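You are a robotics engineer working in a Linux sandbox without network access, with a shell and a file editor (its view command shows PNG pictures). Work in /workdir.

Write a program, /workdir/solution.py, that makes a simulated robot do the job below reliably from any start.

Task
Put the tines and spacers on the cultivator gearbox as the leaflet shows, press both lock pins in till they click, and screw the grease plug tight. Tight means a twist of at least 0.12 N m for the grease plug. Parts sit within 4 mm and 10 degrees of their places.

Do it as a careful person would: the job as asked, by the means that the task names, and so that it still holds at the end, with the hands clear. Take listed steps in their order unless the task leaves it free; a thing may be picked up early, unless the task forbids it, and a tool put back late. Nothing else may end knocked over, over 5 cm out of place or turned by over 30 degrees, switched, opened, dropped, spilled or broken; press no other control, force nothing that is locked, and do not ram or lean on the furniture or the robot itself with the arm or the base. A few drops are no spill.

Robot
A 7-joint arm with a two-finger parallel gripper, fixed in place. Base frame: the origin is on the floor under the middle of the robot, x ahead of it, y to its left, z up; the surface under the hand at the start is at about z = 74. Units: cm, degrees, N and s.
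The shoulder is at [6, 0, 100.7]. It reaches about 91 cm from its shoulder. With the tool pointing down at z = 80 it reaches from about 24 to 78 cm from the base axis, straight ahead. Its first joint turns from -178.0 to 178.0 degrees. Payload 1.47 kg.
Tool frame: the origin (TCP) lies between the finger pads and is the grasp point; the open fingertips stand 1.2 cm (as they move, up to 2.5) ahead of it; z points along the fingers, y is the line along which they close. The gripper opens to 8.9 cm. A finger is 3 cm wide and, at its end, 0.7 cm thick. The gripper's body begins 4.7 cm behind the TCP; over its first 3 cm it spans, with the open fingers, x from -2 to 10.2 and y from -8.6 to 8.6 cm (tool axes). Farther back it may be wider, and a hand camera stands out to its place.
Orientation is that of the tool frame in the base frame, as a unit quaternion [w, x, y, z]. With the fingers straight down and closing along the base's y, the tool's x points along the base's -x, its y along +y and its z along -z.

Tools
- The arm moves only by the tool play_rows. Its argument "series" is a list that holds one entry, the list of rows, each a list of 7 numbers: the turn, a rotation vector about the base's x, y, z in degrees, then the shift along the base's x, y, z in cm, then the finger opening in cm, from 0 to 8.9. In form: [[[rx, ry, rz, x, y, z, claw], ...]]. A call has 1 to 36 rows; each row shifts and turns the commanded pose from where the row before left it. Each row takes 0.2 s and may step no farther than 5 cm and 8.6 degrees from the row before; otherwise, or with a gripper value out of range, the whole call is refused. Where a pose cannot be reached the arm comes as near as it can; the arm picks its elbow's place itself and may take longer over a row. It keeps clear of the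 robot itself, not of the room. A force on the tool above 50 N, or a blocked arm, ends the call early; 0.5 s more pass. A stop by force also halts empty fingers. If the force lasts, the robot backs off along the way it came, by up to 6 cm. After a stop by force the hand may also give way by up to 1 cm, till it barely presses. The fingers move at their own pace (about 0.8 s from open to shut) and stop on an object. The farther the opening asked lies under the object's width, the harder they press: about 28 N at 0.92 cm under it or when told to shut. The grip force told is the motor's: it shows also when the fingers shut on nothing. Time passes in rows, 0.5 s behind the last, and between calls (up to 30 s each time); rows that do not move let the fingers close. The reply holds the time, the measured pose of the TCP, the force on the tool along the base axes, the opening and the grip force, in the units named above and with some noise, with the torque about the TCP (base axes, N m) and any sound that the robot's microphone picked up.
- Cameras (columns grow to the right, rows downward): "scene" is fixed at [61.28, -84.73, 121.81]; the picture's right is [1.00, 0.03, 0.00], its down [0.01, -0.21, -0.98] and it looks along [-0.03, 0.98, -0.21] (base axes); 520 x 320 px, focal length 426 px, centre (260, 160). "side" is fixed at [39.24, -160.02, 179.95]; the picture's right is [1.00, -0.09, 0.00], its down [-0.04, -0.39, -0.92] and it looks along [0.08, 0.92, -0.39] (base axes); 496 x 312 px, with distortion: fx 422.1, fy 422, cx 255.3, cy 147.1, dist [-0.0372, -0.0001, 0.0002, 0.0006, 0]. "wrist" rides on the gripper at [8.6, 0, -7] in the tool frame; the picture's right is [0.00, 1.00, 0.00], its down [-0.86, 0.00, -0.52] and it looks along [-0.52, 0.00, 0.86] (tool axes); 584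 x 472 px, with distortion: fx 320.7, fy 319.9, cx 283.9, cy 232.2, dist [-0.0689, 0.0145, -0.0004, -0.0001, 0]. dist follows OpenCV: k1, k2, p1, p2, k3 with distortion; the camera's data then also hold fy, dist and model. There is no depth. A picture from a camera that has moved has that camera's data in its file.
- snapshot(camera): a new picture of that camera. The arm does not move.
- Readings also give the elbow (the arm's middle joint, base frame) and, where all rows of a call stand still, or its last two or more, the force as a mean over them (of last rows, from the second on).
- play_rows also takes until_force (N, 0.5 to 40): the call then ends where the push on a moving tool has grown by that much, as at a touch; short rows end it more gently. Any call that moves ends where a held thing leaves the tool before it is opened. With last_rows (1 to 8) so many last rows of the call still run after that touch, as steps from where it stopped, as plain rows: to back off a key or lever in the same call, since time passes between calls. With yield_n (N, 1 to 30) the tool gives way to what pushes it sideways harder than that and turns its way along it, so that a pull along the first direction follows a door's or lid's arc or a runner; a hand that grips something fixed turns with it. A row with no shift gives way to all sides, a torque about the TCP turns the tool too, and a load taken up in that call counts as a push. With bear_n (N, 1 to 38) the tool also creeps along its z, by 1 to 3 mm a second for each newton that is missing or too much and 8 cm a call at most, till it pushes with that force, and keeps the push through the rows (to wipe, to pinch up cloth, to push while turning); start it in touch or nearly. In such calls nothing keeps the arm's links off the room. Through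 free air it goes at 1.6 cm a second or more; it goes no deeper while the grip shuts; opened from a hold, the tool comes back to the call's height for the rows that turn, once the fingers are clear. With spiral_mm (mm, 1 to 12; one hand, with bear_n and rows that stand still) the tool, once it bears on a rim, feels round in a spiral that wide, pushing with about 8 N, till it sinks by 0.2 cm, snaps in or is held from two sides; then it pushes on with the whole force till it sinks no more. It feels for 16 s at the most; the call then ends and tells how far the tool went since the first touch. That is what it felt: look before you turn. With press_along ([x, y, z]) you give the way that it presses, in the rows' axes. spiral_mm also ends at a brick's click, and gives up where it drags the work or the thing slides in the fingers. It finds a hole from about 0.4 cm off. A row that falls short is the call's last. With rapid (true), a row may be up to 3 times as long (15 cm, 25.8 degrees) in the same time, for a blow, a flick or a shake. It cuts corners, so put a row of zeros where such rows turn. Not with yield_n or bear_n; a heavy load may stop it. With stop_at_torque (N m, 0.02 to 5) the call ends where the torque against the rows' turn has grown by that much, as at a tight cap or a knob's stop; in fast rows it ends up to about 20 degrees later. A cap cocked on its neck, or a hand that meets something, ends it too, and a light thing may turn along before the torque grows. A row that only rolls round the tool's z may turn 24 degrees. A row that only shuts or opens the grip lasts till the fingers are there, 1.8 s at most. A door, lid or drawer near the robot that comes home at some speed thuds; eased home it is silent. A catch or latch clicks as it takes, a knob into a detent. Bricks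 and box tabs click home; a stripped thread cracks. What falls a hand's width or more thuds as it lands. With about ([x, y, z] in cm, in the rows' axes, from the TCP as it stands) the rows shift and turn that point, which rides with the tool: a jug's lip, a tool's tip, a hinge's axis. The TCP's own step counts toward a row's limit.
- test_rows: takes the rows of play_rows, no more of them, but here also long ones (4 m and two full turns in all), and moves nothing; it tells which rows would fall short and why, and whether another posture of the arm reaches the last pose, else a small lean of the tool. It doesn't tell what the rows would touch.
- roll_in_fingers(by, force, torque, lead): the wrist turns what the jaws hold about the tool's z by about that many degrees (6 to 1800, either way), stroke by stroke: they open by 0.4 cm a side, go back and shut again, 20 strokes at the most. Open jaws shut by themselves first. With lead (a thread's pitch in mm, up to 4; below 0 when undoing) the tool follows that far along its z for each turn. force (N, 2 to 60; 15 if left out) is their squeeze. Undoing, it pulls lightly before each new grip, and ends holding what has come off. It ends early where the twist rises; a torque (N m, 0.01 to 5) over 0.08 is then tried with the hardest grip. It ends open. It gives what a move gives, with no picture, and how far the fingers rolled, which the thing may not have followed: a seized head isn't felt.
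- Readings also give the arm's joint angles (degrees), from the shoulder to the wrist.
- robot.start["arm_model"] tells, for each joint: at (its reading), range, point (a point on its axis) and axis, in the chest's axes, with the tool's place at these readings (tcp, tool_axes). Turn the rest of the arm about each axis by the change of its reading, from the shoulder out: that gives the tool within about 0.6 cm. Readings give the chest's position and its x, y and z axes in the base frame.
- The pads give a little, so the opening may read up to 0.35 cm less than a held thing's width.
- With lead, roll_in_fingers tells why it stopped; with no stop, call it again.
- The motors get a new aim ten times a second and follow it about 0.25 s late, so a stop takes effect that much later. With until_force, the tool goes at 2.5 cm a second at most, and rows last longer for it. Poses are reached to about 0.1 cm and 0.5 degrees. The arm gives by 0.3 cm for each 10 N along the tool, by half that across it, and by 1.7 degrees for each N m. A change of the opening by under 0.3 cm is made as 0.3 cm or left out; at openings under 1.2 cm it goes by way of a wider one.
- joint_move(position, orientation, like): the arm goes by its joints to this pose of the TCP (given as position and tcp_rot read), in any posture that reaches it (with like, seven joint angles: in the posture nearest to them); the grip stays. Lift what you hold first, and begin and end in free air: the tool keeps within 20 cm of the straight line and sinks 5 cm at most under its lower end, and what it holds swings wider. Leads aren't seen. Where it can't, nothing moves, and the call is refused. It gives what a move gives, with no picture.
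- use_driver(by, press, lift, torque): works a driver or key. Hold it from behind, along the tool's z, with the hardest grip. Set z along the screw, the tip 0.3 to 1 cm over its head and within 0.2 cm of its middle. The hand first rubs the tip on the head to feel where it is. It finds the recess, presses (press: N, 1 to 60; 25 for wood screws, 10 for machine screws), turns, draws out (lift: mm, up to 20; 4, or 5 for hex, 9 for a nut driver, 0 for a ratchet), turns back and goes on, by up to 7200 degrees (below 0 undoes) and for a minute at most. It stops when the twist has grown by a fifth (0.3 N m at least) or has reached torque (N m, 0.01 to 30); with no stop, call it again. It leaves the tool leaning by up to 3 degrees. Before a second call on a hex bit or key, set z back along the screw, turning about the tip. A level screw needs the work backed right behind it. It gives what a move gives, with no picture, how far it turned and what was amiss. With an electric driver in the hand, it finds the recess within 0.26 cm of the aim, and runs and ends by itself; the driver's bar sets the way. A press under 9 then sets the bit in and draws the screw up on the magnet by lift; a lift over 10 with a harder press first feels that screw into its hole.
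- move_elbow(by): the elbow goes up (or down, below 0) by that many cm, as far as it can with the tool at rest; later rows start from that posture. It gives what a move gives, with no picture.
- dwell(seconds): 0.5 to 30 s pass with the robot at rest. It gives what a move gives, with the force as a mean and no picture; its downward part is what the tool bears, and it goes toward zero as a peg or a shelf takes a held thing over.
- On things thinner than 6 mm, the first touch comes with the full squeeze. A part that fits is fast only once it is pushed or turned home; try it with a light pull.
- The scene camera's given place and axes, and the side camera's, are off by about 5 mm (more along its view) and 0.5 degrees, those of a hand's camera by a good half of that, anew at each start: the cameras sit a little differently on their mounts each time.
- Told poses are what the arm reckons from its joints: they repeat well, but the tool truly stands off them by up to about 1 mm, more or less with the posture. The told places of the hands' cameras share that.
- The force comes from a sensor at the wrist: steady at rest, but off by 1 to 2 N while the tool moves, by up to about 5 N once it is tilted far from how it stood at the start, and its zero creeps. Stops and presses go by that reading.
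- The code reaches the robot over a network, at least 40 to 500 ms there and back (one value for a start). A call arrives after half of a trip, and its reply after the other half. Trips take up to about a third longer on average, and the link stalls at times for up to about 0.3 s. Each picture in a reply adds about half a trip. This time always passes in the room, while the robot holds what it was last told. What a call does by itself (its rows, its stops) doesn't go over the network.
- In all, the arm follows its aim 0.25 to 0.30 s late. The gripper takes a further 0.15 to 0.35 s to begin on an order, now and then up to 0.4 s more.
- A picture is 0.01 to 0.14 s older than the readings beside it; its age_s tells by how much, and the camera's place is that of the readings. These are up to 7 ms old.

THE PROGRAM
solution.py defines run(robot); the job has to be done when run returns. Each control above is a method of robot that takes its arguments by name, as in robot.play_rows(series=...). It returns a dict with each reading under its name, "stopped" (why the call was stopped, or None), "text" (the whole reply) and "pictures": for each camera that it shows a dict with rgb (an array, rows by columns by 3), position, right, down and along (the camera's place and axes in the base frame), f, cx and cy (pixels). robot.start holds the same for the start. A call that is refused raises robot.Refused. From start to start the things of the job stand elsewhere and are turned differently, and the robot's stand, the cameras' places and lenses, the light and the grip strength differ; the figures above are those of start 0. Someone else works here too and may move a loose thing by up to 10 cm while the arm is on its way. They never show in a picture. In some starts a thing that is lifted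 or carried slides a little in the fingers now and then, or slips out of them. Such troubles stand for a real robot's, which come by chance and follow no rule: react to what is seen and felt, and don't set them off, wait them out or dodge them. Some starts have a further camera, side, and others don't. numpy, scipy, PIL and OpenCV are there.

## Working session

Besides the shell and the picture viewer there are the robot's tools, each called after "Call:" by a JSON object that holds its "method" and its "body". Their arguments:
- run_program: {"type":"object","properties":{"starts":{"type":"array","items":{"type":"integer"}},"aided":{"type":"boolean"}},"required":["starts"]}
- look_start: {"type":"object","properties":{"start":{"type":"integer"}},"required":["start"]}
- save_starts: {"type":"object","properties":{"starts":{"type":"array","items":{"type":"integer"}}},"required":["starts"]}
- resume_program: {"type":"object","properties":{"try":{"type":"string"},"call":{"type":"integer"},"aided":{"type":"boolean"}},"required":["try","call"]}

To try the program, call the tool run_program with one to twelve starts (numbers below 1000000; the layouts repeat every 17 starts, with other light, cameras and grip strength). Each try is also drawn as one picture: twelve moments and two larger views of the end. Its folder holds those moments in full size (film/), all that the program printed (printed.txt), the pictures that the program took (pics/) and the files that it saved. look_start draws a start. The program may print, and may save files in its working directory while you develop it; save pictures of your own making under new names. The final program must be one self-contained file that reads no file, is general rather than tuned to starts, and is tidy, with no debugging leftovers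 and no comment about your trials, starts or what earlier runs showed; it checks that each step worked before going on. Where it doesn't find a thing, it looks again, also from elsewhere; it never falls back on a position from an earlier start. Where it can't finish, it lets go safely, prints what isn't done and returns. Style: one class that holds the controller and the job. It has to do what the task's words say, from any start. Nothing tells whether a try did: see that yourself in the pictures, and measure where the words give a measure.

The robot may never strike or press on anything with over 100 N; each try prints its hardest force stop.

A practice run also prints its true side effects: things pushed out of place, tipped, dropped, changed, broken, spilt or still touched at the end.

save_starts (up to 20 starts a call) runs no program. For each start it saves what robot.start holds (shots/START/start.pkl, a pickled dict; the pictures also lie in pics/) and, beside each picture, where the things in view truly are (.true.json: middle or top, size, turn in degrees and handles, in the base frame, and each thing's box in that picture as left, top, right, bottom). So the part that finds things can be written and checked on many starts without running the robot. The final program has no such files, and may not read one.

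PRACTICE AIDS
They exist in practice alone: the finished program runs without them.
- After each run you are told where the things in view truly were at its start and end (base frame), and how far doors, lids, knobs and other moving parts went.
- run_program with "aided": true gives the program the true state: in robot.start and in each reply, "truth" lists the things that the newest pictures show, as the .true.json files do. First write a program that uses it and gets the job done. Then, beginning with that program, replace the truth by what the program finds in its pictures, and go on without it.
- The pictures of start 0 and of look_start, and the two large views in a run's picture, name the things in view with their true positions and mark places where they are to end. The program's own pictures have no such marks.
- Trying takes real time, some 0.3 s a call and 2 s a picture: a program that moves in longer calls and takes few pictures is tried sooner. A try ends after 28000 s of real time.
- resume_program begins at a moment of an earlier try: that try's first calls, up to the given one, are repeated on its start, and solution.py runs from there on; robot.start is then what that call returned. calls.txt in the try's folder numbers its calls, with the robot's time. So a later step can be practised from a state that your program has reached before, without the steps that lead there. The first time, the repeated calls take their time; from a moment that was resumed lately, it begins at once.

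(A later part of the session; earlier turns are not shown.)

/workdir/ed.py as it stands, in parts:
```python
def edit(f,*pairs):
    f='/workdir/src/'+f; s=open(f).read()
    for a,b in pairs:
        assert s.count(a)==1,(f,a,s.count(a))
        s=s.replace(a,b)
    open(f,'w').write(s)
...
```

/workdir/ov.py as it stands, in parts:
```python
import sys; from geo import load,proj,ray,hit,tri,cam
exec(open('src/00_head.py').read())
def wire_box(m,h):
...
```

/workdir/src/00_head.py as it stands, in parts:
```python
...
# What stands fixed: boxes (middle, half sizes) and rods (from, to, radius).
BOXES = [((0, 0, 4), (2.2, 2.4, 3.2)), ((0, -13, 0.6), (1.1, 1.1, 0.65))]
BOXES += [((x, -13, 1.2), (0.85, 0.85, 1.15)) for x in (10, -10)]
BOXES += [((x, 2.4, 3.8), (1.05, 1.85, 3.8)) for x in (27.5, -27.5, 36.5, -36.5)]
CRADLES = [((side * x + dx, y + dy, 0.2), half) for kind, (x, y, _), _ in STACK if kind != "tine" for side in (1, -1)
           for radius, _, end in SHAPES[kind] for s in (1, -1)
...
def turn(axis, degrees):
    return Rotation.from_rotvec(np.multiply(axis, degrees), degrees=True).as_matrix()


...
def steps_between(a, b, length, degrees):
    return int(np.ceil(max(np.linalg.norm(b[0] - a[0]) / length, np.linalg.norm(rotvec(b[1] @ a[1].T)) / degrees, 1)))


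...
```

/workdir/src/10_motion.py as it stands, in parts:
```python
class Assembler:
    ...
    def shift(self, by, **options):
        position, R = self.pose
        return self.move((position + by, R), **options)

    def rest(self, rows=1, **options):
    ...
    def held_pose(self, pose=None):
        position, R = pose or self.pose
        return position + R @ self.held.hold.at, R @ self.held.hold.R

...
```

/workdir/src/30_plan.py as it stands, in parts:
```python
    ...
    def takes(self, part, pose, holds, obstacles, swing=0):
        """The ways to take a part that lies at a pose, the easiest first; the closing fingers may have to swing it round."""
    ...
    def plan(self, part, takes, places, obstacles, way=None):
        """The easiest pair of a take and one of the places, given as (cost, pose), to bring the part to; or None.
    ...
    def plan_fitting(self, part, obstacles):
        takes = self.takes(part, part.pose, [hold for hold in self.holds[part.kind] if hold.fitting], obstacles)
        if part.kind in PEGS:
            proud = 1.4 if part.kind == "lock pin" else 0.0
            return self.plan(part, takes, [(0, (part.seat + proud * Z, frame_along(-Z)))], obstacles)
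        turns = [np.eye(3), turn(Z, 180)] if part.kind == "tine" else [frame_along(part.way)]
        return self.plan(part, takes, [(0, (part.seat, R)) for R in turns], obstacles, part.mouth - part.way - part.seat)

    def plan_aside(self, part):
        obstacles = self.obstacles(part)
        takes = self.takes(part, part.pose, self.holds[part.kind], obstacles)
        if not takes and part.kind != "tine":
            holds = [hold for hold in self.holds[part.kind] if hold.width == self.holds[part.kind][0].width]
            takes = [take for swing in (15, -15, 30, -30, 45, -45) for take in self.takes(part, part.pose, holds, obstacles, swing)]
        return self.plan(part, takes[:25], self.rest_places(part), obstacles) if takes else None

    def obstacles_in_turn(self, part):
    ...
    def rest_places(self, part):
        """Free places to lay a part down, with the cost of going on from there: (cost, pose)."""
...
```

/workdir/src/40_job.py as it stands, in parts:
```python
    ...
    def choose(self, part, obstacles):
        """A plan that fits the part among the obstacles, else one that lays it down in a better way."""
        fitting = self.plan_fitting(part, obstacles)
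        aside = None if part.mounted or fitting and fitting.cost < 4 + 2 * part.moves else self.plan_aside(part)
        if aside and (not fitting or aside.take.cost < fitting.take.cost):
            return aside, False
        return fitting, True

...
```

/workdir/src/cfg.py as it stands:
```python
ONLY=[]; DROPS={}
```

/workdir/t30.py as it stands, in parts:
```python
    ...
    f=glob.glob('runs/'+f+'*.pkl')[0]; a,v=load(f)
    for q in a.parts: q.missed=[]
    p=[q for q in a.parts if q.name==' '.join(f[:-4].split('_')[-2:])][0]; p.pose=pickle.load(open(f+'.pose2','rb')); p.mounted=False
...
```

```bash
cd /workdir; export OMP_NUM_THREADS=1; cat > e1.py <<'EOF'
from ed import *
edit('10_motion.py',
('''        position, R = self.pose
        asides = [np.zeros(3)] + [turn(Z, heading) @ (far, 0, 1) for far in (3, 7, 11) for heading in range(0, 360, 45)]
''','''        (position, R), (middle, turned) = self.pose, self.held_pose()
        in_slot = abs(turned[0, 0]) > 0.95 and any((abs(middle - holder) < (0.8, 9, 13)).all() for holder, _ in HOLDERS)
        asides = [np.zeros(3)] + [turn(Z, heading) @ (far, 0, 1) for far in (3, 7, 11) for heading in range(0, 360, 45) if not in_slot]
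'''))
edit('00_head.py',
('''BOXES = [((0, 0, 4), (2.2, 2.4, 3.2)), ((0, -13, 0.6), (1.1, 1.1, 0.65))]
BOXES += [((x, -13, 1.2), (0.85, 0.85, 1.15)) for x in (10, -10)]
BOXES += [((x, 2.4, 3.8), (1.05, 1.85, 3.8)) for x in (27.5, -27.5, 36.5, -36.5)]
''','''HOLDERS = [((x, 2.4, 3.8), (1.05, 1.85, 3.8)) for x in (27.5, -27.5, 36.5, -36.5)]
BOXES = [((0, 0, 4), (2.2, 2.4, 3.2)), ((0, -13, 0.6), (1.1, 1.1, 0.65))]
BOXES += [((x, -13, 1.2), (0.85, 0.85, 1.15)) for x in (10, -10)] + HOLDERS
'''))
edit('30_plan.py',
('''        return self.plan(part, takes[:25], self.rest_places(part), obstacles) if takes else None
''','''        places = self.rest_places(part) if takes else []
        here = min([cost for cost, place in places if steps_between(place, part.pose, 1.5, 22) == 1] + [np.inf])
        return self.plan(part, takes[:25], [(cost, place) for cost, place in places if cost < here], obstacles)
'''),
('''    def plan_aside(self, part):
''','''    def plan_aside(self, part):
        """A plan that brings a part to a better place than the one it has."""
'''))
edit('40_job.py',
('''        fitting = self.plan_fitting(part, obstacles)
        aside = None if part.mounted or fitting and fitting.cost < 4 + 2 * part.moves else self.plan_aside(part)
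        if aside and (not fitting or aside.take.cost < fitting.take.cost):
''','''        fitting, tine = self.plan_fitting(part, obstacles), part.kind == "tine"
        aside = None if part.mounted or fitting and fitting.cost < (4 if tine else 4 + 2 * part.moves) else self.plan_aside(part)
        if aside and (tine or not fitting or aside.take.cost < fitting.take.cost):
'''))
EOF
python e1.py; sed -i 's/for q in a.parts: q.missed=\[\]/for q in a.parts: q.missed=[]; q.moves=0/' t30.py; ./mk.sh src/stub.py src/cfg.py; timeout 550 python t30.py
```

```text
dust cap 8 10 8 18 437
short spacer 8 10 8 18 212
long spacer 8 10 8 18 308
end collar 8 10 8 18 236
tine 60 204 60 264 2016
lock pin 14 52 14 66 137
grease plug 14 30 14 44 210
runs/021_start0/016_examine_left_tine.pkl [-19.26  -4.73   1.25] [ 0. -0. -1.]
   fits False cost 3.0/6.8 w2.9 b4 up [-0.35 -0.62  0.71] -> [-0.09 -0.5   0.86] [-26.9   -0.9    7.37] key [-0.92  0.1   0.38] 1s
   fits False cost 3.0/7.2 w2.9 b4 up [-0.43 -0.54  0.73] -> [ 0.37 -0.53  0.76] [-26.9   -0.9    7.36] key [0.03 0.26 0.97] 3s
   fits False cost 2.5/4.7 w0.3 b8 up [0.68 0.19 0.71] -> [-0.   -0.66  0.75] [-27.5    2.4    7.75] key [0. 0. 1.] 2s
   fits True cost 2.2/4.9 w0.3 b8 up [-0.   -0.66  0.75] -> [-0.   -0.66  0.75] [-7.  0. 11.] key [0. 0. 1.] 3s
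runs/021_start2/021_examine_left_tine.pkl [-16.37   0.83   1.66] [ 0.07 -0.   -1.  ]
   fits False cost 4.1/9.9 w2.9 b4 up [-0.3  -0.66  0.69] -> [-0.33 -0.52  0.79] [-26.9   -0.9    7.36] key [-0.88 -0.12 -0.45] 1s
   fits False cost 1.1/4.9 w0.3 b4 up [-0.15 -0.1   0.98] -> [ 0.36 -0.18  0.92] [-27.5    2.4    7.75] key [ 0.   -0.87 -0.5 ] 2s
   fits False cost 0.8/4.8 w0.3 b8 up [ 0.   -0.33  0.95] -> [0.56 0.21 0.8 ] [-26.9   -0.9    7.37] key [-0.92  0.1   0.38] 3s
   fits False cost 1.6/5.6 w0.3 b8 up [0.56 0.21 0.8 ] -> [-0.   -0.66  0.75] [-27.5    2.4    7.75] key [0.   0.87 0.5 ] 3s
   fits False cost 1.9/7.4 w0.3 b4 up [0.36 0.18 0.92] -> [ 0.36 -0.7   0.61] [-27.5    2.4    7.75] key [0. 0. 1.] 3s
runs/021_start5/010_examine_right_tine.pkl [20.06  5.72  1.67] [-0.06 -0.03 -1.  ]
   fits False cost 2.3/9.4 w2.9 b4 up [-0.23 -0.28  0.93] -> [-0.05 -0.77  0.64] [26.9  -0.9   7.37] key [0.8  0.16 0.58] 2s
   fits False cost 1.6/3.8 w0.3 b4 up [ 0.14 -0.1   0.98] -> [ 0.36 -0.65  0.67] [27.5   2.4   7.75] key [0. 0. 1.] 3s
   fits True cost 0.5/0.9 w0.3 b8 up [-0.   -0.33  0.95] -> [-0.   -0.33  0.95] [ 7.  0. 11.] key [0. 0. 1.] 1s
runs/022_start10/029_examine_right_tine.pkl [  5.03 -14.7    7.67] [1. 0. 0.]
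   fits True cost 0.1/0.5 w0.3 b8 up [-0.    0.04  1.  ] -> [-0. -0.  1.] [ 7.  0. 11.] key [0. 0. 1.] 1s
runs/022_start10/035_examine_right_tine.pkl [14.25  1.37  7.66] [0.98 0.05 0.17]
   fits False cost 1.1/1.7 w0.3 b4 up [0.27 0.18 0.95] -> [0.44 0.08 0.9 ] [27.5   2.4   7.75] key [0. 0. 1.] 1s
   fits True cost 0.0/0.4 w0.3 b8 up [-0. -0.  1.] -> [-0. -0.  1.] [ 7.  0. 11.] key [0. 0. 1.] 0s
runs/021_start0/010_examine_right_tine.pkl [27.62  2.41  7.89] [1. 0. 0.]
   fits True cost 0.2/0.3 w0.3 b8 up [-0. -0.  1.] -> [-0. -0.  1.] [ 7.  0. 11.] key [0. 0. 1.] 1s
```

Call:
{"method": "run_program", "body": {"starts": [10,11,12,13,14,15,16], "aided": true}}

```text
start 10: the program ran to its end; ended at 1193 s after 498 calls; force stops 0; side effects: none; picture: runs/025_start10/film.png
truly, at the start (base frame, cm): dust cap middle [11.4, 44.6, 77.3], turned -135.0 degrees; short spacer middle [7.1, 48.8, 76.3], turned -135.0 degrees; star tine middle [15.9, 61.8, 82.7], turned 45.0 degrees; long spacer middle [2.4, 53.6, 76.3], turned -135.0 degrees; star tine middle [9.5, 68.2, 82.7], turned 45.0 degrees; end collar middle [-2.3, 58.2, 76.7], turned -135.0 degrees; dust cap middle [37.5, 18.4, 77.3], turned -135.0 degrees; short spacer middle [41.8, 14.2, 76.3], turned -135.0 degrees; star tine middle [54.8, 22.9, 82.7], turned 45.0 degrees; long spacer middle [46.5, 9.4, 76.3], turned -135.0 degrees; star tine middle [61.1, 16.6, 82.7], turned 45.0 degrees; end collar middle [51.2, 4.8, 76.7], turned -135.0 degrees; lock pin middle [27.3, 25.2, 75.6], turned 5.0 degrees; grease plug middle [27.3, 32.4, 76.1], turned -98.0 degrees; cultivator gearbox middle [34.7, 41.7, 83.6], turned -45.0 degrees; tine kit board middle [32.2, 39.2, 78.3],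 turned -45.0 degrees
truly, at the end (base frame, cm): dust cap middle [31.2, 43.1, 85.9], turned -135.0 degrees; short spacer middle [20.5, 34.2, 75.8], turned 160.0 degrees; star tine middle [16.2, 61.6, 82.7], turned 47.0 degrees; long spacer middle [2.6, 53.3, 76.3], turned -135.0 degrees; star tine middle [9.8, 68.0, 82.7], turned 45.0 degrees; end collar middle [-2.0, 58.0, 76.7], turned -135.0 degrees; dust cap middle [36.4, 37.8, 85.9], turned 45.0 degrees; short spacer middle [37.4, 36.9, 85.9], turned -135.0 degrees; star tine middle [55.1, 22.7, 82.7], turned 45.0 degrees; long spacer middle [46.8, 9.2, 76.3], turned -135.0 degrees; star tine middle [61.4, 16.4, 82.7], turned 45.0 degrees; end collar middle [51.4, 4.5, 76.7], turned -135.0 degrees; lock pin middle [32.8, 20.1, 75.7], turned -135.0 degrees; lock pin middle [13.6, 39.6, 75.6], turned 45.0 degrees; grease plug middle [27.5, 32.1, 76.1], turned -98.0 degrees; cultivator gearbox middle [34.9, 41.5, 83.6], turned -45.0 degrees
left short spacer: it slipped out of the fingers
left short spacer: it does not go in
left short spacer: it slipped out of the fingers
left short spacer: it does not go in
left short spacer: it does not go in
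left short spacer: it does not go in
left short spacer: it does not go in
Stopped: no success with the left short spacer
Not done: left short spacer, right tine, left tine, right long spacer, left long spacer, right tine, left tine, right end collar, left end collar, right lock pin, left lock pin, grease plug

start 11: the program ran to its end; ended at 762 s after 356 calls; force stops 0; side effects: none; picture: runs/025_start11/film.png
truly, at the start (base frame, cm): dust cap middle [11.3, 44.6, 77.3], turned -135.0 degrees; short spacer middle [7.1, 48.8, 76.3], turned -135.0 degrees; star tine middle [15.8, 61.8, 82.7], turned 45.0 degrees; long spacer middle [2.4, 53.6, 76.3], turned -135.0 degrees; star tine middle [9.5, 68.2, 82.7], turned 45.0 degrees; end collar middle [-2.3, 58.2, 76.7], turned -135.0 degrees; dust cap middle [37.5, 18.5, 77.3], turned -135.0 degrees; short spacer middle [41.8, 14.2, 76.3], turned -135.0 degrees; star tine middle [54.7, 23.0, 82.7], turned 45.0 degrees; long spacer middle [46.5, 9.5, 76.3], turned -135.0 degrees; star tine middle [61.1, 16.6, 82.7], turned 45.0 degrees; end collar middle [51.2, 4.8, 76.7], turned -135.0 degrees; lock pin middle [23.4, 37.7, 75.7], turned 164.0 degrees; lock pin middle [25.5, 29.6, 75.6], turned 89.0 degrees; grease plug middle [28.2, 21.2, 76.1], turned 111.0 degrees; cultivator gearbox middle [34.6, 41.7, 83.6], turned -45.0 degrees
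truly, at the end (base frame, cm): dust cap middle [31.0, 43.2, 85.9], turned -135.0 degrees; short spacer middle [30.0, 44.2, 85.9], turned -135.0 degrees; star tine middle [28.6, 45.6, 85.9], turned -135.0 degrees; long spacer middle [26.7, 47.5, 85.9], turned -135.0 degrees; star tine middle [24.8, 49.5, 85.9], turned -135.0 degrees; end collar middle [23.6, 50.7, 85.9], turned -135.0 degrees; dust cap middle [36.1, 38.1, 85.9], turned 45.0 degrees; short spacer middle [37.1, 37.1, 85.9], turned -135.0 degrees; star tine middle [38.5, 35.7, 85.9], turned -135.0 degrees; long spacer middle [40.4, 33.8, 85.9], turned 45.0 degrees; star tine middle [42.4, 31.9, 85.9], turned -135.0 degrees; lock pin middle [22.6, 51.6, 86.5], turned 109.0 degrees; lock pin middle [44.6, 29.7, 86.5], turned -46.0 degrees; grease plug middle [33.6, 40.7, 91.7], turned 62.0 degrees; cultivator gearbox middle [34.6, 41.7, 83.6], turned -45.0 degrees; tine kit board middle [32.2, 39.3, 78.3], turned -45.0 degrees
All parts are on, both pins clicked and the plug is tight.

start 12: the program ran to its end; ended at 1042 s after 544 calls; force stops 0; side effects: none; picture: runs/025_start12/film.png
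truly, at the start (base frame, cm): dust cap middle [32.6, 44.6, 77.3], turned -135.0 degrees; short spacer middle [28.3, 48.8, 76.3], turned -135.0 degrees; star tine middle [37.1, 61.8, 82.7], turned 45.0 degrees; star tine middle [30.7, 68.2, 82.7], turned 45.0 degrees; dust cap middle [58.7, 18.4, 77.3], turned -135.0 degrees; short spacer middle [63.0, 14.2, 76.3], turned -135.0 degrees; star tine middle [76.0, 22.9, 82.7], turned 45.0 degrees; long spacer middle [67.7, 9.4, 76.3], turned -135.0 degrees; star tine middle [82.3, 16.6, 82.7], turned 45.0 degrees; end collar middle [72.4, 4.8, 76.7], turned -135.0 degrees; lock pin middle [43.5, 38.8, 75.6], turned 97.0 degrees; lock pin middle [56.1, 24.7, 75.6], turned 5.0 degrees; grease plug middle [49.3, 30.0, 76.2], turned 63.0 degrees
truly, at the end (base frame, cm): dust cap middle [52.3, 43.2, 85.9], turned -135.0 degrees; short spacer middle [51.3, 44.2, 85.9], turned -135.0 degrees; star tine middle [49.8, 45.6, 85.9], turned 45.0 degrees; long spacer middle [48.0, 47.5, 85.9], turned -135.0 degrees; star tine middle [46.0, 49.4, 85.9], turned 45.0 degrees; end collar middle [44.8, 50.7, 85.9], turned -135.0 degrees; dust cap middle [57.4, 38.1, 85.9], turned -135.0 degrees; short spacer middle [58.3, 37.1, 85.9], turned -135.0 degrees; star tine middle [59.8, 35.7, 85.9], turned -135.0 degrees; long spacer middle [61.7, 33.8, 85.9], turned 45.0 degrees; star tine middle [63.5, 31.9, 85.9], turned 45.0 degrees; end collar middle [64.8, 30.7, 85.9], turned 45.0 degrees; lock pin middle [43.8, 51.7, 86.5], turned 153.0 degrees; lock pin middle [65.8, 29.7, 86.5], turned -82.0 degrees; cultivator gearbox middle [55.9, 41.7, 83.6], turned -45.0 degrees; tine kit board middle [53.4, 39.3, 78.3], turned -45.0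 degrees
left lock pin: the fingers closed to 1.27 cm, they do not have it
grease plug: it did not get tight
grease plug: it did not get tight
grease plug: it did not get tight
grease plug: it did not get tight
grease plug: it did not get tight
grease plug: it did not get tight
grease plug: it did not get tight
Stopped: no success with the grease plug
Not done: grease plug

start 13: the program ran to its end; ended at 811 s after 420 calls; force stops 0; side effects: none; picture: runs/025_start13/film.png
truly, at the start (base frame, cm): dust cap middle [18.4, 58.7, 77.3], turned -135.0 degrees; short spacer middle [14.2, 63.0, 76.3], turned -135.0 degrees; star tine middle [22.9, 76.0, 82.7], turned 45.0 degrees; long spacer middle [9.4, 67.7, 76.3], turned -135.0 degrees; star tine middle [16.5, 82.3, 82.7], turned 45.0 degrees; end collar middle [4.8, 72.4, 76.7], turned -135.0 degrees; dust cap middle [44.6, 32.6, 77.3], turned -135.0 degrees; short spacer middle [48.8, 28.3, 76.3], turned -135.0 degrees; star tine middle [61.8, 37.1, 82.7], turned 45.0 degrees; long spacer middle [53.6, 23.6, 76.3], turned -135.0 degrees; star tine middle [68.2, 30.7, 82.7], turned 45.0 degrees; end collar middle [58.2, 18.9, 76.7], turned -135.0 degrees; lock pin middle [17.3, 51.5, 75.0], turned -170.0 degrees; lock pin middle [32.9, 40.3, 75.6], turned 50.0 degrees; grease plug middle [30.0, 42.3, 76.1], turned -32.0 degrees; cultivator gearbox middle [41.7, 55.9, 83.6], turned -45.0 degrees
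truly, at the end (base frame, cm): dust cap middle [38.1, 57.4, 85.9], turned 45.0 degrees; short spacer middle [37.1, 58.3, 85.9], turned 45.0 degrees; star tine middle [35.7, 59.7, 85.9], turned 45.0 degrees; long spacer middle [33.8, 61.7, 85.9], turned 45.0 degrees; star tine middle [31.8, 63.6, 85.9], turned 45.0 degrees; end collar middle [30.7, 64.8, 85.9], turned -135.0 degrees; dust cap middle [43.2, 52.3, 85.9], turned -135.0 degrees; short spacer middle [44.2, 51.3, 85.9], turned -135.0 degrees; star tine middle [45.6, 49.9, 85.9], turned -135.0 degrees; long spacer middle [47.5, 48.0, 85.9], turned 45.0 degrees; star tine middle [49.4, 46.1, 85.9], turned -135.0 degrees; end collar middle [50.6, 44.9, 85.9], turned -135.0 degrees; lock pin middle [29.4, 65.8, 88.0], turned -110.0 degrees; lock pin middle [51.6, 43.8, 86.5], turned -76.0 degrees; grease plug middle [30.0, 42.3, 76.1], turned -32.0 degrees; cultivator gearbox middle [41.7, 55.9, 83.6], turned -45.0 degrees
left end collar: it slipped out of the fingers
left lock pin: a pose is out of reach
left lock pin: a pose is out of reach
left lock pin: a pose is out of reach
left lock pin: a pose is out of reach
left lock pin: a pose is out of reach
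left lock pin: a pose is out of reach
left lock pin: a pose is out of reach
Stopped: no success with the left lock pin
Not done: left lock pin, grease plug

start 14: the program ran to its end; ended at 763 s after 388 calls; force stops 0; side effects: none; picture: runs/025_start14/film.png
truly, at the start (base frame, cm): dust cap middle [29.0, 48.1, 77.3], turned -135.0 degrees; short spacer middle [24.8, 52.4, 76.3], turned -135.0 degrees; star tine middle [33.5, 65.4, 82.7], turned 45.0 degrees; long spacer middle [20.0, 57.1, 76.3], turned -135.0 degrees; star tine middle [27.2, 71.7, 82.7], turned 45.0 degrees; dust cap middle [55.2, 22.0, 77.3], turned -135.0 degrees; short spacer middle [59.4, 17.7, 76.3], turned -135.0 degrees; star tine middle [72.4, 26.5, 82.7], turned 45.0 degrees; long spacer middle [64.2, 13.0, 76.3], turned -135.0 degrees; star tine middle [78.8, 20.1, 82.7], turned 45.0 degrees; end collar middle [68.8, 8.3, 76.7], turned -135.0 degrees; lock pin middle [16.1, 54.1, 75.6], turned 40.0 degrees; lock pin middle [46.3, 33.6, 75.6], turned 95.0 degrees; grease plug middle [48.4, 22.3, 76.1], turned -35.0 degrees
truly, at the end (base frame, cm): dust cap middle [48.7, 46.8, 85.9], turned -135.0 degrees; short spacer middle [47.7, 47.8, 85.9], turned -135.0 degrees; star tine middle [46.3, 49.2, 85.9], turned -135.0 degrees; long spacer middle [44.3, 51.1, 85.9], turned -135.0 degrees; star tine middle [42.4, 53.0, 85.9], turned 45.0 degrees; end collar middle [41.2, 54.2, 85.9], turned -135.0 degrees; dust cap middle [53.8, 41.7, 85.9], turned -135.0 degrees; short spacer middle [54.8, 40.7, 85.9], turned -135.0 degrees; star tine middle [56.2, 39.3, 85.9], turned -135.0 degrees; long spacer middle [58.1, 37.4, 85.9], turned 45.0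 degrees; star tine middle [60.0, 35.5, 85.9], turned -135.0 degrees; end collar middle [61.2, 34.3, 85.9], turned 45.0 degrees; lock pin middle [40.2, 55.2, 86.5], turned -171.0 degrees; lock pin middle [62.2, 33.3, 86.5], turned -55.0 degrees; grease plug middle [51.2, 44.3, 91.7], turned -33.0 degrees; cultivator gearbox middle [52.3, 45.3, 83.6], turned -45.0 degrees
left long spacer: it slipped out of the fingers
All parts are on, both pins clicked and the plug is tight.

start 15: the program ran to its end; ended at 1033 s after 432 calls; force stops 0; side effects: none; picture: runs/025_start15/film.png
truly, at the start (base frame, cm): dust cap middle [54.6, 8.5, 77.3], turned 180.0 degrees; short spacer middle [54.6, 14.5, 76.3], turned 180.0 degrees; star tine middle [69.9, 17.5, 82.7], turned 0.0 degrees; long spacer middle [54.6, 21.2, 76.3], turned 180.0 degrees; star tine middle [69.9, 26.5, 82.7], turned 0.0 degrees; end collar middle [54.6, 27.8, 76.7], turned 180.0 degrees; dust cap middle [54.6, -28.5, 77.3], turned 180.0 degrees; short spacer middle [54.6, -34.5, 76.3], turned 180.0 degrees; star tine middle [69.9, -37.5, 82.7], turned 0.0 degrees; long spacer middle [54.6, -41.2, 76.3], turned 180.0 degrees; star tine middle [69.9, -46.5, 82.7], turned 0.0 degrees; end collar middle [54.6, -47.8, 76.7], turned 180.0 degrees; lock pin middle [52.7, -4.1, 75.6], turned 77.0 degrees; lock pin middle [50.1, -6.6, 75.6], turned -17.0 degrees; grease plug middle [51.0, -22.8, 76.1], turned -42.0 degrees
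truly, at the end (base frame, cm): dust cap middle [67.5, -6.4, 85.9], turned 0.0 degrees; short spacer middle [67.5, -5.0, 85.9], turned 0.0 degrees; star tine middle [67.5, -3.0, 85.9], turned 180.0 degrees; long spacer middle [67.5, -0.3, 85.9], turned 180.0 degrees; star tine middle [67.5, 2.4, 85.9], turned 180.0 degrees; dust cap middle [67.5, -13.6, 85.9], turned 0.0 degrees; short spacer middle [67.5, -15.0, 85.9], turned 180.0 degrees; star tine middle [67.5, -17.0, 85.9], turned 0.0 degrees; long spacer middle [67.5, -19.7, 85.9], turned 0.0 degrees; star tine middle [67.5, -22.4, 85.9], turned 0.0 degrees; end collar middle [67.5, -24.1, 85.9], turned 0.0 degrees; grease plug middle [67.5, -10.0, 91.7], turned -9.0 degrees; cultivator gearbox middle [69.0, -10.0, 83.6], turned -90.0 degrees; tine kit board middle [65.5, -10.0, 78.3], turned -90.0 degrees; tine leaflet middle [100.6, -13.8, 87.3], turned -83.0 degrees
right tine: it slipped out of the fingers
All parts are on, both pins clicked and the plug is tight.

start 16: the program ran to its end; ended at 770 s after 376 calls; force stops 0; side effects: none; picture: runs/025_start16/film.png
truly, at the start (base frame, cm): dust cap middle [18.4, 51.7, 77.3], turned -135.0 degrees; short spacer middle [14.2, 55.9, 76.3], turned -135.0 degrees; star tine middle [22.9, 68.9, 82.7], turned 45.0 degrees; long spacer middle [9.4, 60.6, 76.3], turned -135.0 degrees; star tine middle [16.5, 75.3, 82.7], turned 45.0 degrees; end collar middle [4.8, 65.3, 76.7], turned -135.0 degrees; dust cap middle [44.6, 25.5, 77.3], turned -135.0 degrees; short spacer middle [48.8, 21.3, 76.3], turned -135.0 degrees; star tine middle [61.8, 30.0, 82.7], turned 45.0 degrees; long spacer middle [53.6, 16.5, 76.3],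 turned -135.0 degrees; star tine middle [68.2, 23.7, 82.7], turned 45.0 degrees; end collar middle [58.2, 11.9, 76.7], turned -135.0 degrees; lock pin middle [10.0, 49.5, 74.6], turned 35.0 degrees; lock pin middle [35.2, 33.6, 75.6], turned 1.0 degrees; grease plug middle [39.4, 25.3, 76.1], turned -50.0 degrees; cultivator gearbox middle [41.7, 48.8, 83.6], turned -45.0 degrees
truly, at the end (base frame, cm): dust cap middle [38.1, 50.3, 85.9], turned -135.0 degrees; short spacer middle [37.1, 51.3, 85.9], turned -135.0 degrees; star tine middle [35.7, 52.7, 85.9], turned -135.0 degrees; long spacer middle [33.8, 54.6, 85.9], turned -135.0 degrees; star tine middle [31.8, 56.5, 85.9], turned 45.0 degrees; end collar middle [30.7, 57.7, 85.9], turned -135.0 degrees; dust cap middle [43.2, 45.2, 85.9], turned -135.0 degrees; short spacer middle [44.2, 44.2, 85.9], turned -135.0 degrees; star tine middle [45.6, 42.8, 85.9], turned -135.0 degrees; long spacer middle [47.5, 40.9, 85.9], turned 45.0 degrees; star tine middle [49.4, 39.0, 85.9], turned -135.0 degrees; end collar middle [50.6, 37.8, 85.9], turned -135.0 degrees; lock pin middle [29.7, 58.7, 86.5], turned 18.0 degrees; lock pin middle [51.6, 36.8, 86.5], turned -50.0 degrees; grease plug middle [40.7, 47.8, 91.7], turned -113.0 degrees; cultivator gearbox middle [41.7, 48.8, 83.6], turned -45.0 degrees
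right tine: it has slid in the fingers
All parts are on, both pins clicked and the plug is tight.
```

```bash
cd /workdir; grep -n -i -A200 "left short spacer #.* located" runs/025_start10/log.txt | head -75 | cut -c1-230
```

```text
30: 240 left short spacer #19 located [0. 0. 0.] err mm[0 1 1] tilt 90/90 c [-25.63 -13.01   7.09] l0 h0 w 4.23 j [  5 122  -2  42 136]
31- 247  STOP stopped in row 3: the held thing left the tool; the commanded pose is now the measured one F[ 0.1 -0.   0.3] c [-25.58 -13.     6.03] l0 h-0 w 1.63 j [  5 122  -2  40 136]
32- 247 left short spacer TROUBLE it slipped out of the fingers c [-25.58 -13.     6.03] l0 h-0 w 1.63 j [  5 122  -2  40 136]
33-    sightings 18 [33.67 40.7  75.01] -44.98606016229297
34- 274  board checked [0. 0. 0.] c [12.04 -8.06 24.99] l22 h-2 w 8.87 j [  8 145  -8  43  96]
35- 274 left short spacer search c [12.04 -8.06 24.99] l22 h-2 w 8.87 j [  8 145  -8  43  96]
36- 296 left short spacer #27 examined [-22.88 -12.92   0.8 ] (array([-22.89, -12.93,   1.1 ]), array([-0.18, -0.02, -0.98])) err mm[1 1 0] tilt 170/168 c [-24.19 -12.79  10.15] l0 h-180 w 8.87 j [ 52 122 -20  48 -32]
37-    plan left short spacer False 1.3/2.7 w2.7 o4.3 sl35 sw0 [ -5.   -14.     0.83]
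38: 307 left short spacer #28 located [-0.   0.1  0. ] err mm[0 2 0] tilt 170/168 c [-19.27 -12.88   5.99] l45 h180 w 4.32 j [ 74 148   5   6 -84]
39- 316  joint_move c [-22.87 -12.82  23.86] l45 h-180 w 2.72 j [117 140   7  30 -63]
40- 322 left short spacer #29 held err mm[2 1 0] tilt 180/176 CHANGED [-0.16  0.08  0.42] [-0.  5. -0.] err mm[ 1  1 -4] tilt 175/176 c [ -5.2  -13.94   3.4 ] l35 h-170 w 2.72 j [ 83 149 -17  33 -85]
41- 332 left short spacer let go c [ -5.01 -14.09   0.81] l30 h-170 w 2.72 j [ 78 150 -18  27 -84]
42: 336 left short spacer #30 located [-0.1 -0.   0. ] err mm[0 2 0] tilt 180/180 c [ -2.77 -13.75   7.02] l30 h-170 w 3.72 j [ 88 149 -17  36 -84]
43-    plan left short spacer True 2.8/5.4 w2.7 o3.7 sl45 sw0 [-5.  0. 11.]
44- 341  joint_move c [ -2.84 -13.77  26.04] l30 h-170 w 3.72 j [122 135 -10  66 -73]
45: 350 left short spacer #31 located [0.  0.1 0. ] err mm[1 3 0] tilt 180/180 c [ -6.3  -17.36   5.82] l45 h-110 w 3.72 j [ 10 162 -89  38 -36]
46- 367 left short spacer #32 held err mm[-1  1 -3] tilt 90/90 c [-18.24   0.12  11.04] l46 h-4 w 2.69 j [  6  71 -39  94 150]
47- 390  STOP stopped in row 30: it sank and bears again, or is held from two sides; the commanded pose is now the measured one F[-1.8  1.2 -1.9] c [-16.9    0.04  10.58] l48 h-7 w 2.69 j [  4  70 -38  96 152]
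48- 395 left short spacer #33 held err mm[-2  1 -3] tilt 89/90 CHANGED [ 0.33 -0.02 -0.1 ] [ 0.  0. -0.] err mm[0 0 0] tilt 89/90 c [-18.13  -0.04  11.18] l47 h-5 w 2.69 j [  5  70 -38  95 151]
49- 420  STOP None F[-8.1 -3.9  4.7] c [-17.31   0.46  10.39] l45 h-5 w 2.69 j [  4  77 -39  89 153]
50- 425 left short spacer #34 held err mm[ 1  0 -1] tilt 90/86 -> err mm[0 0 0] tilt 87/86 c [-18.28  -0.06  11.02] l46 h-5 w 2.69 j [  4  70 -38  94 151]
51- 450  STOP None F[-9.1  0.2 -5.6] c [-17.35   0.51  10.76] l45 h-5 w 2.69 j [  4  74 -38  92 150]
52- 453 left short spacer TROUBLE it does not go in c [-18.3    0.62  10.97] l45 h-5 w 2.69 j [  4  70 -37  93 150]
53- 463  STOP stopped in row 36: the held thing left the tool; the commanded pose is now the measured one F[ 0.3  0.4 -1.4]thud c [ -5.09 -14.38  16.88] l47 h-110 w 1.72 j [  1 162 -69  41 -68]
54-    sightings 17 [33.74 40.65 75.02] -45.0323291053018
55- 493  board checked [0. 0. 0.] c [12.08 -7.98 24.98] l22 h-2 w 8.87 j [ 22 145   2  43  88]
56- 493 left short spacer search c [12.08 -7.98 24.98] l22 h-2 w 8.87 j [ 22 145   2  43  88]
57- 512 left short spacer #42 examined [ -5.33 -15.17   0.8 ] (array([ -5.32, -15.17,   0.8 ]), array([ 0., -0., -1.])) err mm[0 1 0] tilt 180/180 c [ -6.68 -15.2   10.21] l0 h180 w 8.87 j [ 18 148   4  41 -68]
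58-    plan left short spacer True 2.1/4.7 w2.7 o4.3 sl45 sw0 [-5.  0. 11.]
59: 521 left short spacer #43 located [0.1 0.3 0. ] err mm[1 4 0] tilt 180/180 c [ -7.15 -18.17   5.73] l45 h-121 w 4.32 j [ 37 158 -73  44 -37]
60- 539 left short spacer #44 held err mm[ 0  1 -4] tilt 90/90 c [-18.29   0.02  11.  ] l46 h-4 w 2.69 j [ 21  70 -48  99 154]
61- 564  STOP None F[-9.7  0.8 -3.2] c [-16.81   0.08  10.54] l47 h-7 w 2.69 j [ 18  73 -47  98 157]
62- 570 left short spacer #45 held err mm[-1  1 -4] tilt 89/90 -> err mm[ 0  1 -2] tilt 90/90 c [-18.2   -0.02  11.11] l46 h-4 w 2.69 j [ 19  70 -47  99 154]
63- 595  STOP None F[-8.5  1.8 -2.7] c [-16.71   0.    10.72] l47 h-5 w 2.69 j [ 17  70 -45  99 153]
64- 601 left short spacer #46 held err mm[ 0  1 -2] tilt 90/91 -> err mm[0 0 1] tilt 90/91 c [-18.37  -0.09  11.15] l46 h-5 w 2.69 j [ 17  70 -46  98 154]
65- 626  STOP None F[-5.3 -0.5 -2. ] c [-16.61  -0.12  11.1 ] l49 h-8 w 2.69 j [ 15  74 -46  97 158]
66- 629 left short spacer TROUBLE it does not go in c [-18.35  -0.04  11.21] l48 h-8 w 2.69 j [ 15  70 -46  98 157]
67- 641 left short spacer #47 held err mm[ 0 -1  1] tilt 180/178 c [ -4.95 -13.9    3.72] l44 h-110 w 2.69 j [ 18 158 -95  33 -38]
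68- 646 left short spacer let go c [ -5.1  -14.     0.85] l45 h-110 w 2.69 j [  19  157 -102   37  -29]
69: 650 left short spacer #48 located [-0.   0.4  0. ] err mm[0 3 0] tilt 180/180 c [ -6.1  -16.83   5.88] l45 h-110 w 3.67 j [ 22 161 -90  36 -37]
70-    sightings 18 [33.78 40.59 75.02] -45.072237403005595
71- 680  board checked [0. 0. 0.] c [12.17 -7.88 24.94] l22 h-2 w 8.84 j [ 25 145   5  43  86]
72-    plan left short spacer True 3.0/5.6 w2.7 o3.7 sl45 sw0 [-5.  0. 11.]
73: 693 left short spacer #54 located [0. 0. 0.] err mm[1 3 0] tilt 180/180 c [ -6.18 -17.03   5.84] l45 h-110 w 3.72 j [ 46 162 -88  32 -37]
74- 702  joint_move c [ -5.02 -13.68  23.83] l45 h-110 w 2.69 j [ 18 157 -38  42 -99]
75- 712 left short spacer #55 held err mm[ 0  1 -3] tilt 90/88 c [-18.23   0.01  10.96] l46 h-4 w 2.69 j [ -5  72 -32  91 147]
76- 733  STOP stopped in row 30: it sank and bears again, or is held from two sides; the commanded pose is now the measured one F[-1.2  0.5 -1.7] c [-17.06   0.21  10.39] l46 h-6 w 2.69 j [ -6  72 -31  92 148]
77- 740 left short spacer #56 held err mm[ 0  1 -4] tilt 90/87 -> err mm[ 0  0 -1] tilt 88/87 c [-18.38  -0.01  11.4 ] l46 h-4 w 2.69 j [ -6  71 -32  92 147]
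78- 769  STOP None F[-7.8  0.4 -3.9] c [-17.18   0.15  11.16] l46 h-5 w 2.69 j [ -6  75 -33  89 149]
79- 775 left short spacer #57 held err mm[0 0 0] tilt 90/89 c [-18.26  -0.02  10.98] l44 h-4 w 2.69 j [ -5  74 -31  89 147]
80- 800  STOP None F[-8.3  0.7 -0.9] c [-17.07  -0.13  10.67] l45 h-4 w 2.69 j [ -5  75 -31  90 147]
81- 803 left short spacer TROUBLE it does not go in c [-18.18   0.02  10.61] l45 h-4 w 2.69 j [ -5  72 -31  91 146]
82- 816 left short spacer #58 held err mm[ 0  0 -1] tilt 180/179 c [ -5.07 -14.06   3.76] l47 h-110 w 2.69 j [ -2 159 -97  38 -34]
83- 824 left short spacer let go c [ -5.09 -13.98   0.84] l47 h-110 w 2.69 j [  -1  157 -102   40  -26]
84: 828 left short spacer #59 located [-0.   0.3  0. ] err mm[0 3 0] tilt 180/180 c [ -6.25 -17.15   5.63] l47 h-110 w 3.67 j [  2 162 -92  41 -34]
85-    sightings 18 [33.84 40.56 75.03] -45.02372115245015
86- 860  board checked [0. 0. 0.] c [12.22 -7.94 24.97] l22 h-2 w 8.84 j [ 10 145  -7  43  94]
87-    plan left short spacer True 2.9/5.5 w2.7 o3.7 sl45 sw0 [-5.  0. 11.]
88: 872 left short spacer #65 located [-0.  0.  0.] err mm[0 3 0] tilt 180/180 c [ -6.16 -17.08   5.89] l45 h-110 w 3.72 j [ 27 161 -88  36 -37]
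89- 890 left short spacer #66 held err mm[-2  1 -2] tilt 90/90 c [-18.37   0.1   10.98] l46 h-4 w 2.69 j [ 21  70 -48  99 154]
90- 916  STOP None F[-7.8 -0.5  0.1] c [-16.92   0.07  10.67] l46 h-6 w 2.69 j [ 19  74 -47  97 156]
91- 921 left short spacer #67 held err mm[-1  0 -3] tilt 90/90 -> err mm[1 0 0] tilt 90/90 c [-18.15   0.02  11.14] l46 h-4 w 2.69 j [ 19  70 -47  99 154]
92- 951  STOP None F[-5.9 -1.2  0.9] c [-16.65   0.01  10.92] l47 h-6 w 2.69 j [ 17  74 -47  96 156]
93- 958 left short spacer #68 held err mm[ 0  0 -1] tilt 89/89 c [-18.34   0.05  11.18] l47 h-4 w 2.69 j [ 17  69 -46  99 154]
94- 983  STOP None F[-9.3  2.  -0.4] c [-16.87  -0.05  10.5 ] l46 h-3 w 2.69 j [ 16  75 -45  95 154]
95- 986 left short spacer TROUBLE it does not go in c [-18.22  -0.01  10.45] l46 h-3 w 2.69 j [ 16  72 -45  96 153]
96-1000 left short spacer #69 held err mm[1 0 0] tilt 179/174 c [ -5.07 -14.03   3.58] l44 h-110 w 2.69 j [ 20 158 -94  34 -38]
97-1006 left short spacer let go c [ -5.03 -13.9    0.83] l45 h-110 w 2.69 j [  20  157 -102   38  -29]
98:1010 left short spacer #70 located [-0.1  0.3  0. ] err mm[0 4 0] tilt 180/180 c [ -6.13 -16.99   5.96] l45 h-110 w 3.67 j [ 23 162 -89  35 -38]
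99-    sightings 18 [33.87 40.5  75.02] -44.97710860781231
100-1039  board checked [ 0.2  -0.22  0.  ] c [11.98 -8.01 24.96] l22 h-2 w 8.87 j [ 26 145   6  43  84]
101-    plan left short spacer True 3.0/5.6 w2.7 o3.7 sl45 sw0 [-5.  0. 11.]
102:1052 left short spacer #76 located [-0.3  0.   0. ] err mm[1 4 1] tilt 180/180 c [ -6.26 -17.06   5.89] l45 h-110 w 3.67 j [ 47 162 -88  32 -36]
103-1063  joint_move c [ -5.45 -13.69  23.81] l45 h-110 w 2.69 j [  19  156  -38   42 -100]
104-1073 left short spacer #77 held err mm[-1  1 -4] tilt 90/90 c [-18.23   0.02  11.1 ] l46 h-5 w 2.69 j [ -6  72 -31  91 147]
```

```bash
cd /workdir; grep -n -i "plug\|roll" runs/025_start12/log.txt | head -40 | cut -c1-260; echo; tail -22 runs/025_start13/log.txt | cut -c1-200; echo; grep -n -A14 "slipped" runs/025_start15/log.txt | cut -c1-220
```

```text
5:    grease plug [  3.96 -11.33   1.23] [-0.95 -0.32  0.  ]
20:    plan grease plug False 0.8/1.8 w2.5 o4.1 sl90 sw0 [ -5.   -14.     1.26]
21: 168 grease plug #19 located [0. 0. 0.] err mm[-3  0  0] tilt 90/90 c [  4.05 -11.44   6.99] l0 h-161 w 4.08 j [  21  114  -12   45 -111]
22: 177 grease plug #20 held err mm[-2  0  1] tilt 90/90 c [ -4.93 -13.9    4.26] l0 h-180 w 2.44 j [ 21 122 -10  40 -84]
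23: 182 grease plug let go c [ -5.   -13.98   1.27] l0 h-180 w 2.44 j [ 20 123 -13  36 -82]
24: 185 grease plug #21 located [-0.1 -0.1  0. ] err mm[-2  0  1] tilt 90/90 c [ -5.06 -14.01   6.92] l0 h-180 w 3.43 j [ 22 122 -10  42 -84]
25:    plan grease plug True 0.9/3.7 w2.5 o4.1 sl60 sw0 [ 0.    0.   17.55]
78:    plan grease plug True 0.9/3.7 w2.5 o4.1 sl60 sw0 [ 0.    0.   17.55]
79: 747 grease plug #54 located [-0.1  0.   0. ] err mm[-4  0  1] tilt 90/90 c [ -2.82 -14.02   6.75] l30 h0 w 4.03 j [ 10 116  32  54  54]
80: 759 grease plug #55 held err mm[-2  0 -3] tilt 180/0 c [-0.01 -0.02 18.64] l60 h30 w 2.44 j [ -5 107 -75  56 121]
81: 764 grease plug let go c [-0.03  0.01 17.41] l60 h30 w 2.44 j [ -5 106 -75  56 122]
82: 778  roll_in_fingers c [ 0.24  0.05 19.48] l0 h90 w 4.11 j [ 17  72 -11  74   1]
84: 804 grease plug TROUBLE it did not get tight c [ 1.16 -0.35 24.94] l1 h100 w 4.47 j [ 18  64 -10  83 -11]
87: 840  roll_in_fingers c [ 0.01  0.04 20.01] l0 h90 w 4.0 j [ 26  71 -16  75   3]
89: 846 grease plug TROUBLE it did not get tight c [-0.02 -0.   25.01] l0 h90 w 4.52 j [ 26  63 -16  83   2]
92: 878  roll_in_fingers c [-0.03  0.   20.04] l0 h90 w 4.0 j [ 31  71 -19  76   4]
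94: 884 grease plug TROUBLE it did not get tight c [-0.04 -0.02 24.96] l0 h90 w 4.47 j [ 31  63 -18  84   3]
97: 916  roll_in_fingers c [-0.03  0.01 20.04] l0 h90 w 3.95 j [ 36  71 -22  76   6]
99: 922 grease plug TROUBLE it did not get tight c [ 0.03  0.03 25.02] l0 h90 w 4.45 j [ 36  63 -22  84   5]
103: 957  roll_in_fingers c [ 0.    0.   20.08] l1 h90 w 3.95 j [ 18  71 -11  75   1]
105: 963 grease plug TROUBLE it did not get tight c [ 0.02 -0.02 25.01] l0 h90 w 4.47 j [ 18  63 -11  83   1]
108: 995  roll_in_fingers c [-0.03  0.03 20.1 ] l0 h90 w 3.95 j [ 26  72 -16  75   3]
110:1001 grease plug TROUBLE it did not get tight c [-0.03  0.01 25.06] l0 h90 w 4.55 j [ 26  63 -16  83   3]
113:1035  roll_in_fingers c [ 0.06 -0.01 20.07] l0 h90 w 4.0 j [ 31  71 -19  76   5]
115:1041 grease plug TROUBLE it did not get tight c [ 0.01  0.01 25.11] l0 h90 w 4.47 j [ 31  63 -18  84   4]

 659 left lock pin #47 held err mm[1 1 0] tilt 180/2 c [-15.57   0.17  15.47] l35 h-140 w 1.29 j [-19  61 -23  70 -87]
 663 left lock pin let go c [-15.54   0.01  14.03] l35 h-140 w 1.29 j [-19  64 -23  68 -85]
 666 left lock pin TROUBLE a pose is out of reach c [-18.96  -2.95  18.52] l35 h-140 w 2.28 j [-18  60 -23  73 -86]
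    sightings 16 [40.74 54.84 75.  ] -44.9543234452004
 692  board checked [0. 0. 0.] c [12.05 -7.96 25.08] l22 h-1 w 8.88 j [-12 115 -16  45 107]
 692 left lock pin TROUBLE a pose is out of reach c [12.05 -7.96 25.08] l22 h-1 w 8.88 j [-12 115 -16  45 107]
    sightings 15 [40.75 54.82 74.99] -45.014555870718695
 715  board checked [0. 0. 0.] c [12.06 -7.91 25.  ] l22 h-1 w 8.88 j [  3 115 -17  45 108]
 715 left lock pin TROUBLE a pose is out of reach c [12.06 -7.91 25.  ] l22 h-1 w 8.88 j [  3 115 -17  45 108]
    sightings 15 [40.75 54.83 74.99] -45.034996646873644
 738  board checked [0. 0. 0.] c [12.03 -7.87 24.97] l22 h-1 w 8.88 j [ 22 115 -18  45 108]
 738 left lock pin TROUBLE a pose is out of reach c [12.03 -7.87 24.97] l22 h-1 w 8.88 j [ 22 115 -18  45 108]
    sightings 14 [40.76 54.83 74.99] -44.98087095019516
 762  board checked [0. 0. 0.] c [12.01 -7.87 24.97] l23 h-1 w 8.88 j [ 41 116 -20  45 110]
 762 left lock pin TROUBLE a pose is out of reach c [12.01 -7.87 24.97] l23 h-1 w 8.88 j [ 41 116 -20  45 110]
 776  joint_move c [-12.02  -8.08  25.89] l22 h-178 w 8.88 j [ 69 104 -31  48 -47]
    sightings 16 [40.76 54.83 75.  ] -44.98708044201669
 786  board checked [0. 0. 0.] c [11.99 -7.9  24.97] l22 h-1 w 8.88 j [ 12 115 -18  45 108]
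 786 left lock pin TROUBLE a pose is out of reach c [11.99 -7.9  24.97] l22 h-1 w 8.88 j [ 12 115 -18  45 108]
    sightings 17 [40.75 54.83 75.  ] -45.021340909722156
 809  board checked [0. 0. 0.] c [12.12 -7.85 24.96] l23 h-1 w 8.88 j [ 30 115 -19  45 109]
 809 left lock pin TROUBLE a pose is out of reach c [12.12 -7.85 24.96] l23 h-1 w 8.88 j [ 30 115 -19  45 109]

46: 438 right tine TROUBLE it slipped out of the fingers c [19.52 -4.45 17.08] l42 h-90 w 0.0 j [ -3 112  64  22  96]
47-    sightings 18 [ 67.37 -10.08  75.  ] -90.03097515964511
48- 467  board checked [0. 0. 0.] c [12.08 -7.83 24.99] l22 h-1 w 8.83 j [-10 114  -1  39  70]
49- 467 right tine search c [12.08 -7.83 24.99] l22 h-1 w 8.83 j [-10 114  -1  39  70]
50- 485 right tine #37 examined [21.55 -9.1   1.25] (array([21.59, -9.06,  1.25]), array([ 0.,  0., -1.])) err mm[ 1 -1  1] tilt 180/180 c [28.03 -9.06 19.23] l0 h-0 w 8.83 j [-15  68  10  75  49]
51-    plan right tine False 1.7/5.5 w2.9 o4.5 sl25 sw0 [26.9  -0.9   7.36]
52- 505 right tine #38 located [-0.1  0.1  0. ] err mm[0 0 1] tilt 180/180 c [ 23.   -10.15   8.01] l25 h-36 w 4.49 j [-11  89  36  62  65]
53- 515 right tine #39 held err mm[0 0 1] tilt 180/180 -> err mm[ 0 -1  1] tilt 180/180 c [ 21.51 -12.05   3.33] l25 h-36 w 3.0 j [-10  97  38  58  62]
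54- 524 right tine #40 held err mm[ 1 -1 -1] tilt 105/105 -> err mm[ 1 -2  0] tilt 105/105 c [26.9  -0.82 10.32] l55 h67 w 3.0 j [ 17  96  69  38 -77]
55- 534 right tine let go c [26.87 -0.85  7.36] l55 h67 w 3.0 j [ 20  96  70  36 -81]
56- 552 right tine #42 examined [26.9  -0.9   7.36] (array([26.95, -0.84,  7.38]), array([-0.  ,  0.96, -0.28])) err mm[ 1 -2  1] tilt 106/106 c [26.89 -0.88 26.37] l20 h90 w 8.83 j [ -1  65  14  63 -39]
57-    plan right tine False 2.1/3.9 w0.3 o1.9 sl90 sw0 [36.5  2.4  7.8]
58- 578 right tine #43 located [-0.   0.1  0. ] err mm[ 1 -1  1] tilt 106/106 c [18.1   1.49 15.77] l41 h6 w 1.92 j [-34  54 -13  76  72]
59- 587 right tine #44 held err mm[0 0 0] tilt 106/106 -> err mm[ 1 -1  0] tilt 106/106 c [26.98 -3.97  9.35] l41 h6 w 0.29 j [-36  74 -16  60  73]
60- 601 right tine #45 held err mm[2 0 0] tilt 90/90 -> err mm[ 1 -1  0] tilt 90/90 c [36.4   2.23 16.28] l41 h90 w 0.29 j [ 13  77  34  36 -68]
```

```bash
cd /workdir; export OMP_NUM_THREADS=1; cat pk.py; python pk.py v/a.png 3 0.8 runs/025_start10/0{43,44,46,57}_*.pkl runs/025_start10/018_*.pkl runs/025_start10/067*.pkl; sed -n 79,92p runs/025_start12/log.txt | cut -c1-260
```

```text
import sys,pickle,cv2,numpy as np
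# pk.py out cols scale files.pkl...
out,cols,sc=sys.argv[1],int(sys.argv[2]),float(sys.argv[3]); ims=[]
for f in sys.argv[4:]:
    d=pickle.load(open(f,'rb')); im=d['pic']['rgb'][::-1,::-1,::-1].copy()
    im=cv2.resize(im,None,fx=sc,fy=sc,interpolation=cv2.INTER_CUBIC if sc>1 else cv2.INTER_AREA)
    cv2.putText(im,f[5:-4],(4,14),0,0.45,(0,255,255),1); ims.append(im)
while len(ims)%cols: ims.append(ims[0]*0)
cv2.imwrite(out,np.vstack([np.hstack(ims[i:i+cols]) for i in range(0,len(ims),cols)]))
 747 grease plug #54 located [-0.1  0.   0. ] err mm[-4  0  1] tilt 90/90 c [ -2.82 -14.02   6.75] l30 h0 w 4.03 j [ 10 116  32  54  54]
 759 grease plug #55 held err mm[-2  0 -3] tilt 180/0 c [-0.01 -0.02 18.64] l60 h30 w 2.44 j [ -5 107 -75  56 121]
 764 grease plug let go c [-0.03  0.01 17.41] l60 h30 w 2.44 j [ -5 106 -75  56 122]
 778  roll_in_fingers c [ 0.24  0.05 19.48] l0 h90 w 4.11 j [ 17  72 -11  74   1]
 801  STOP the grip shut on nothing F[-0.1 -0.2  0. ]thud, thud c [ 1.18 -0.31 19.96] l1 h100 w 0.0 j [ 18  72 -10  74 -10]
 804 grease plug TROUBLE it did not get tight c [ 1.16 -0.35 24.94] l1 h100 w 4.47 j [ 18  64 -10  83 -11]
    sightings 16 [54.7  40.82 75.01] -44.977941639013274
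 828  board checked [0. 0. 0.] c [12.13 -8.15 24.99] l22 h-2 w 8.89 j [ 13 113  -8  40  81]
 840  roll_in_fingers c [ 0.01  0.04 20.01] l0 h90 w 4.0 j [ 26  71 -16  75   3]
 843  STOP the jaws are shut, and hold nothing F[-0.  -0.1 -0.3] c [ 0.01  0.04 20.01] l0 h90 w 0.0 j [ 26  71 -16  75   3]
 846 grease plug TROUBLE it did not get tight c [-0.02 -0.   25.01] l0 h90 w 4.52 j [ 26  63 -16  83   2]
    sightings 15 [54.69 40.81 75.01] -44.98260724010295
 870  board checked [0. 0. 0.] c [12.14 -7.9  25.03] l22 h-1 w 8.89 j [ 16 112  -8  41  80]
 878  roll_in_fingers c [-0.03  0.   20.04] l0 h90 w 4.0 j [ 31  71 -19  76   4]
```

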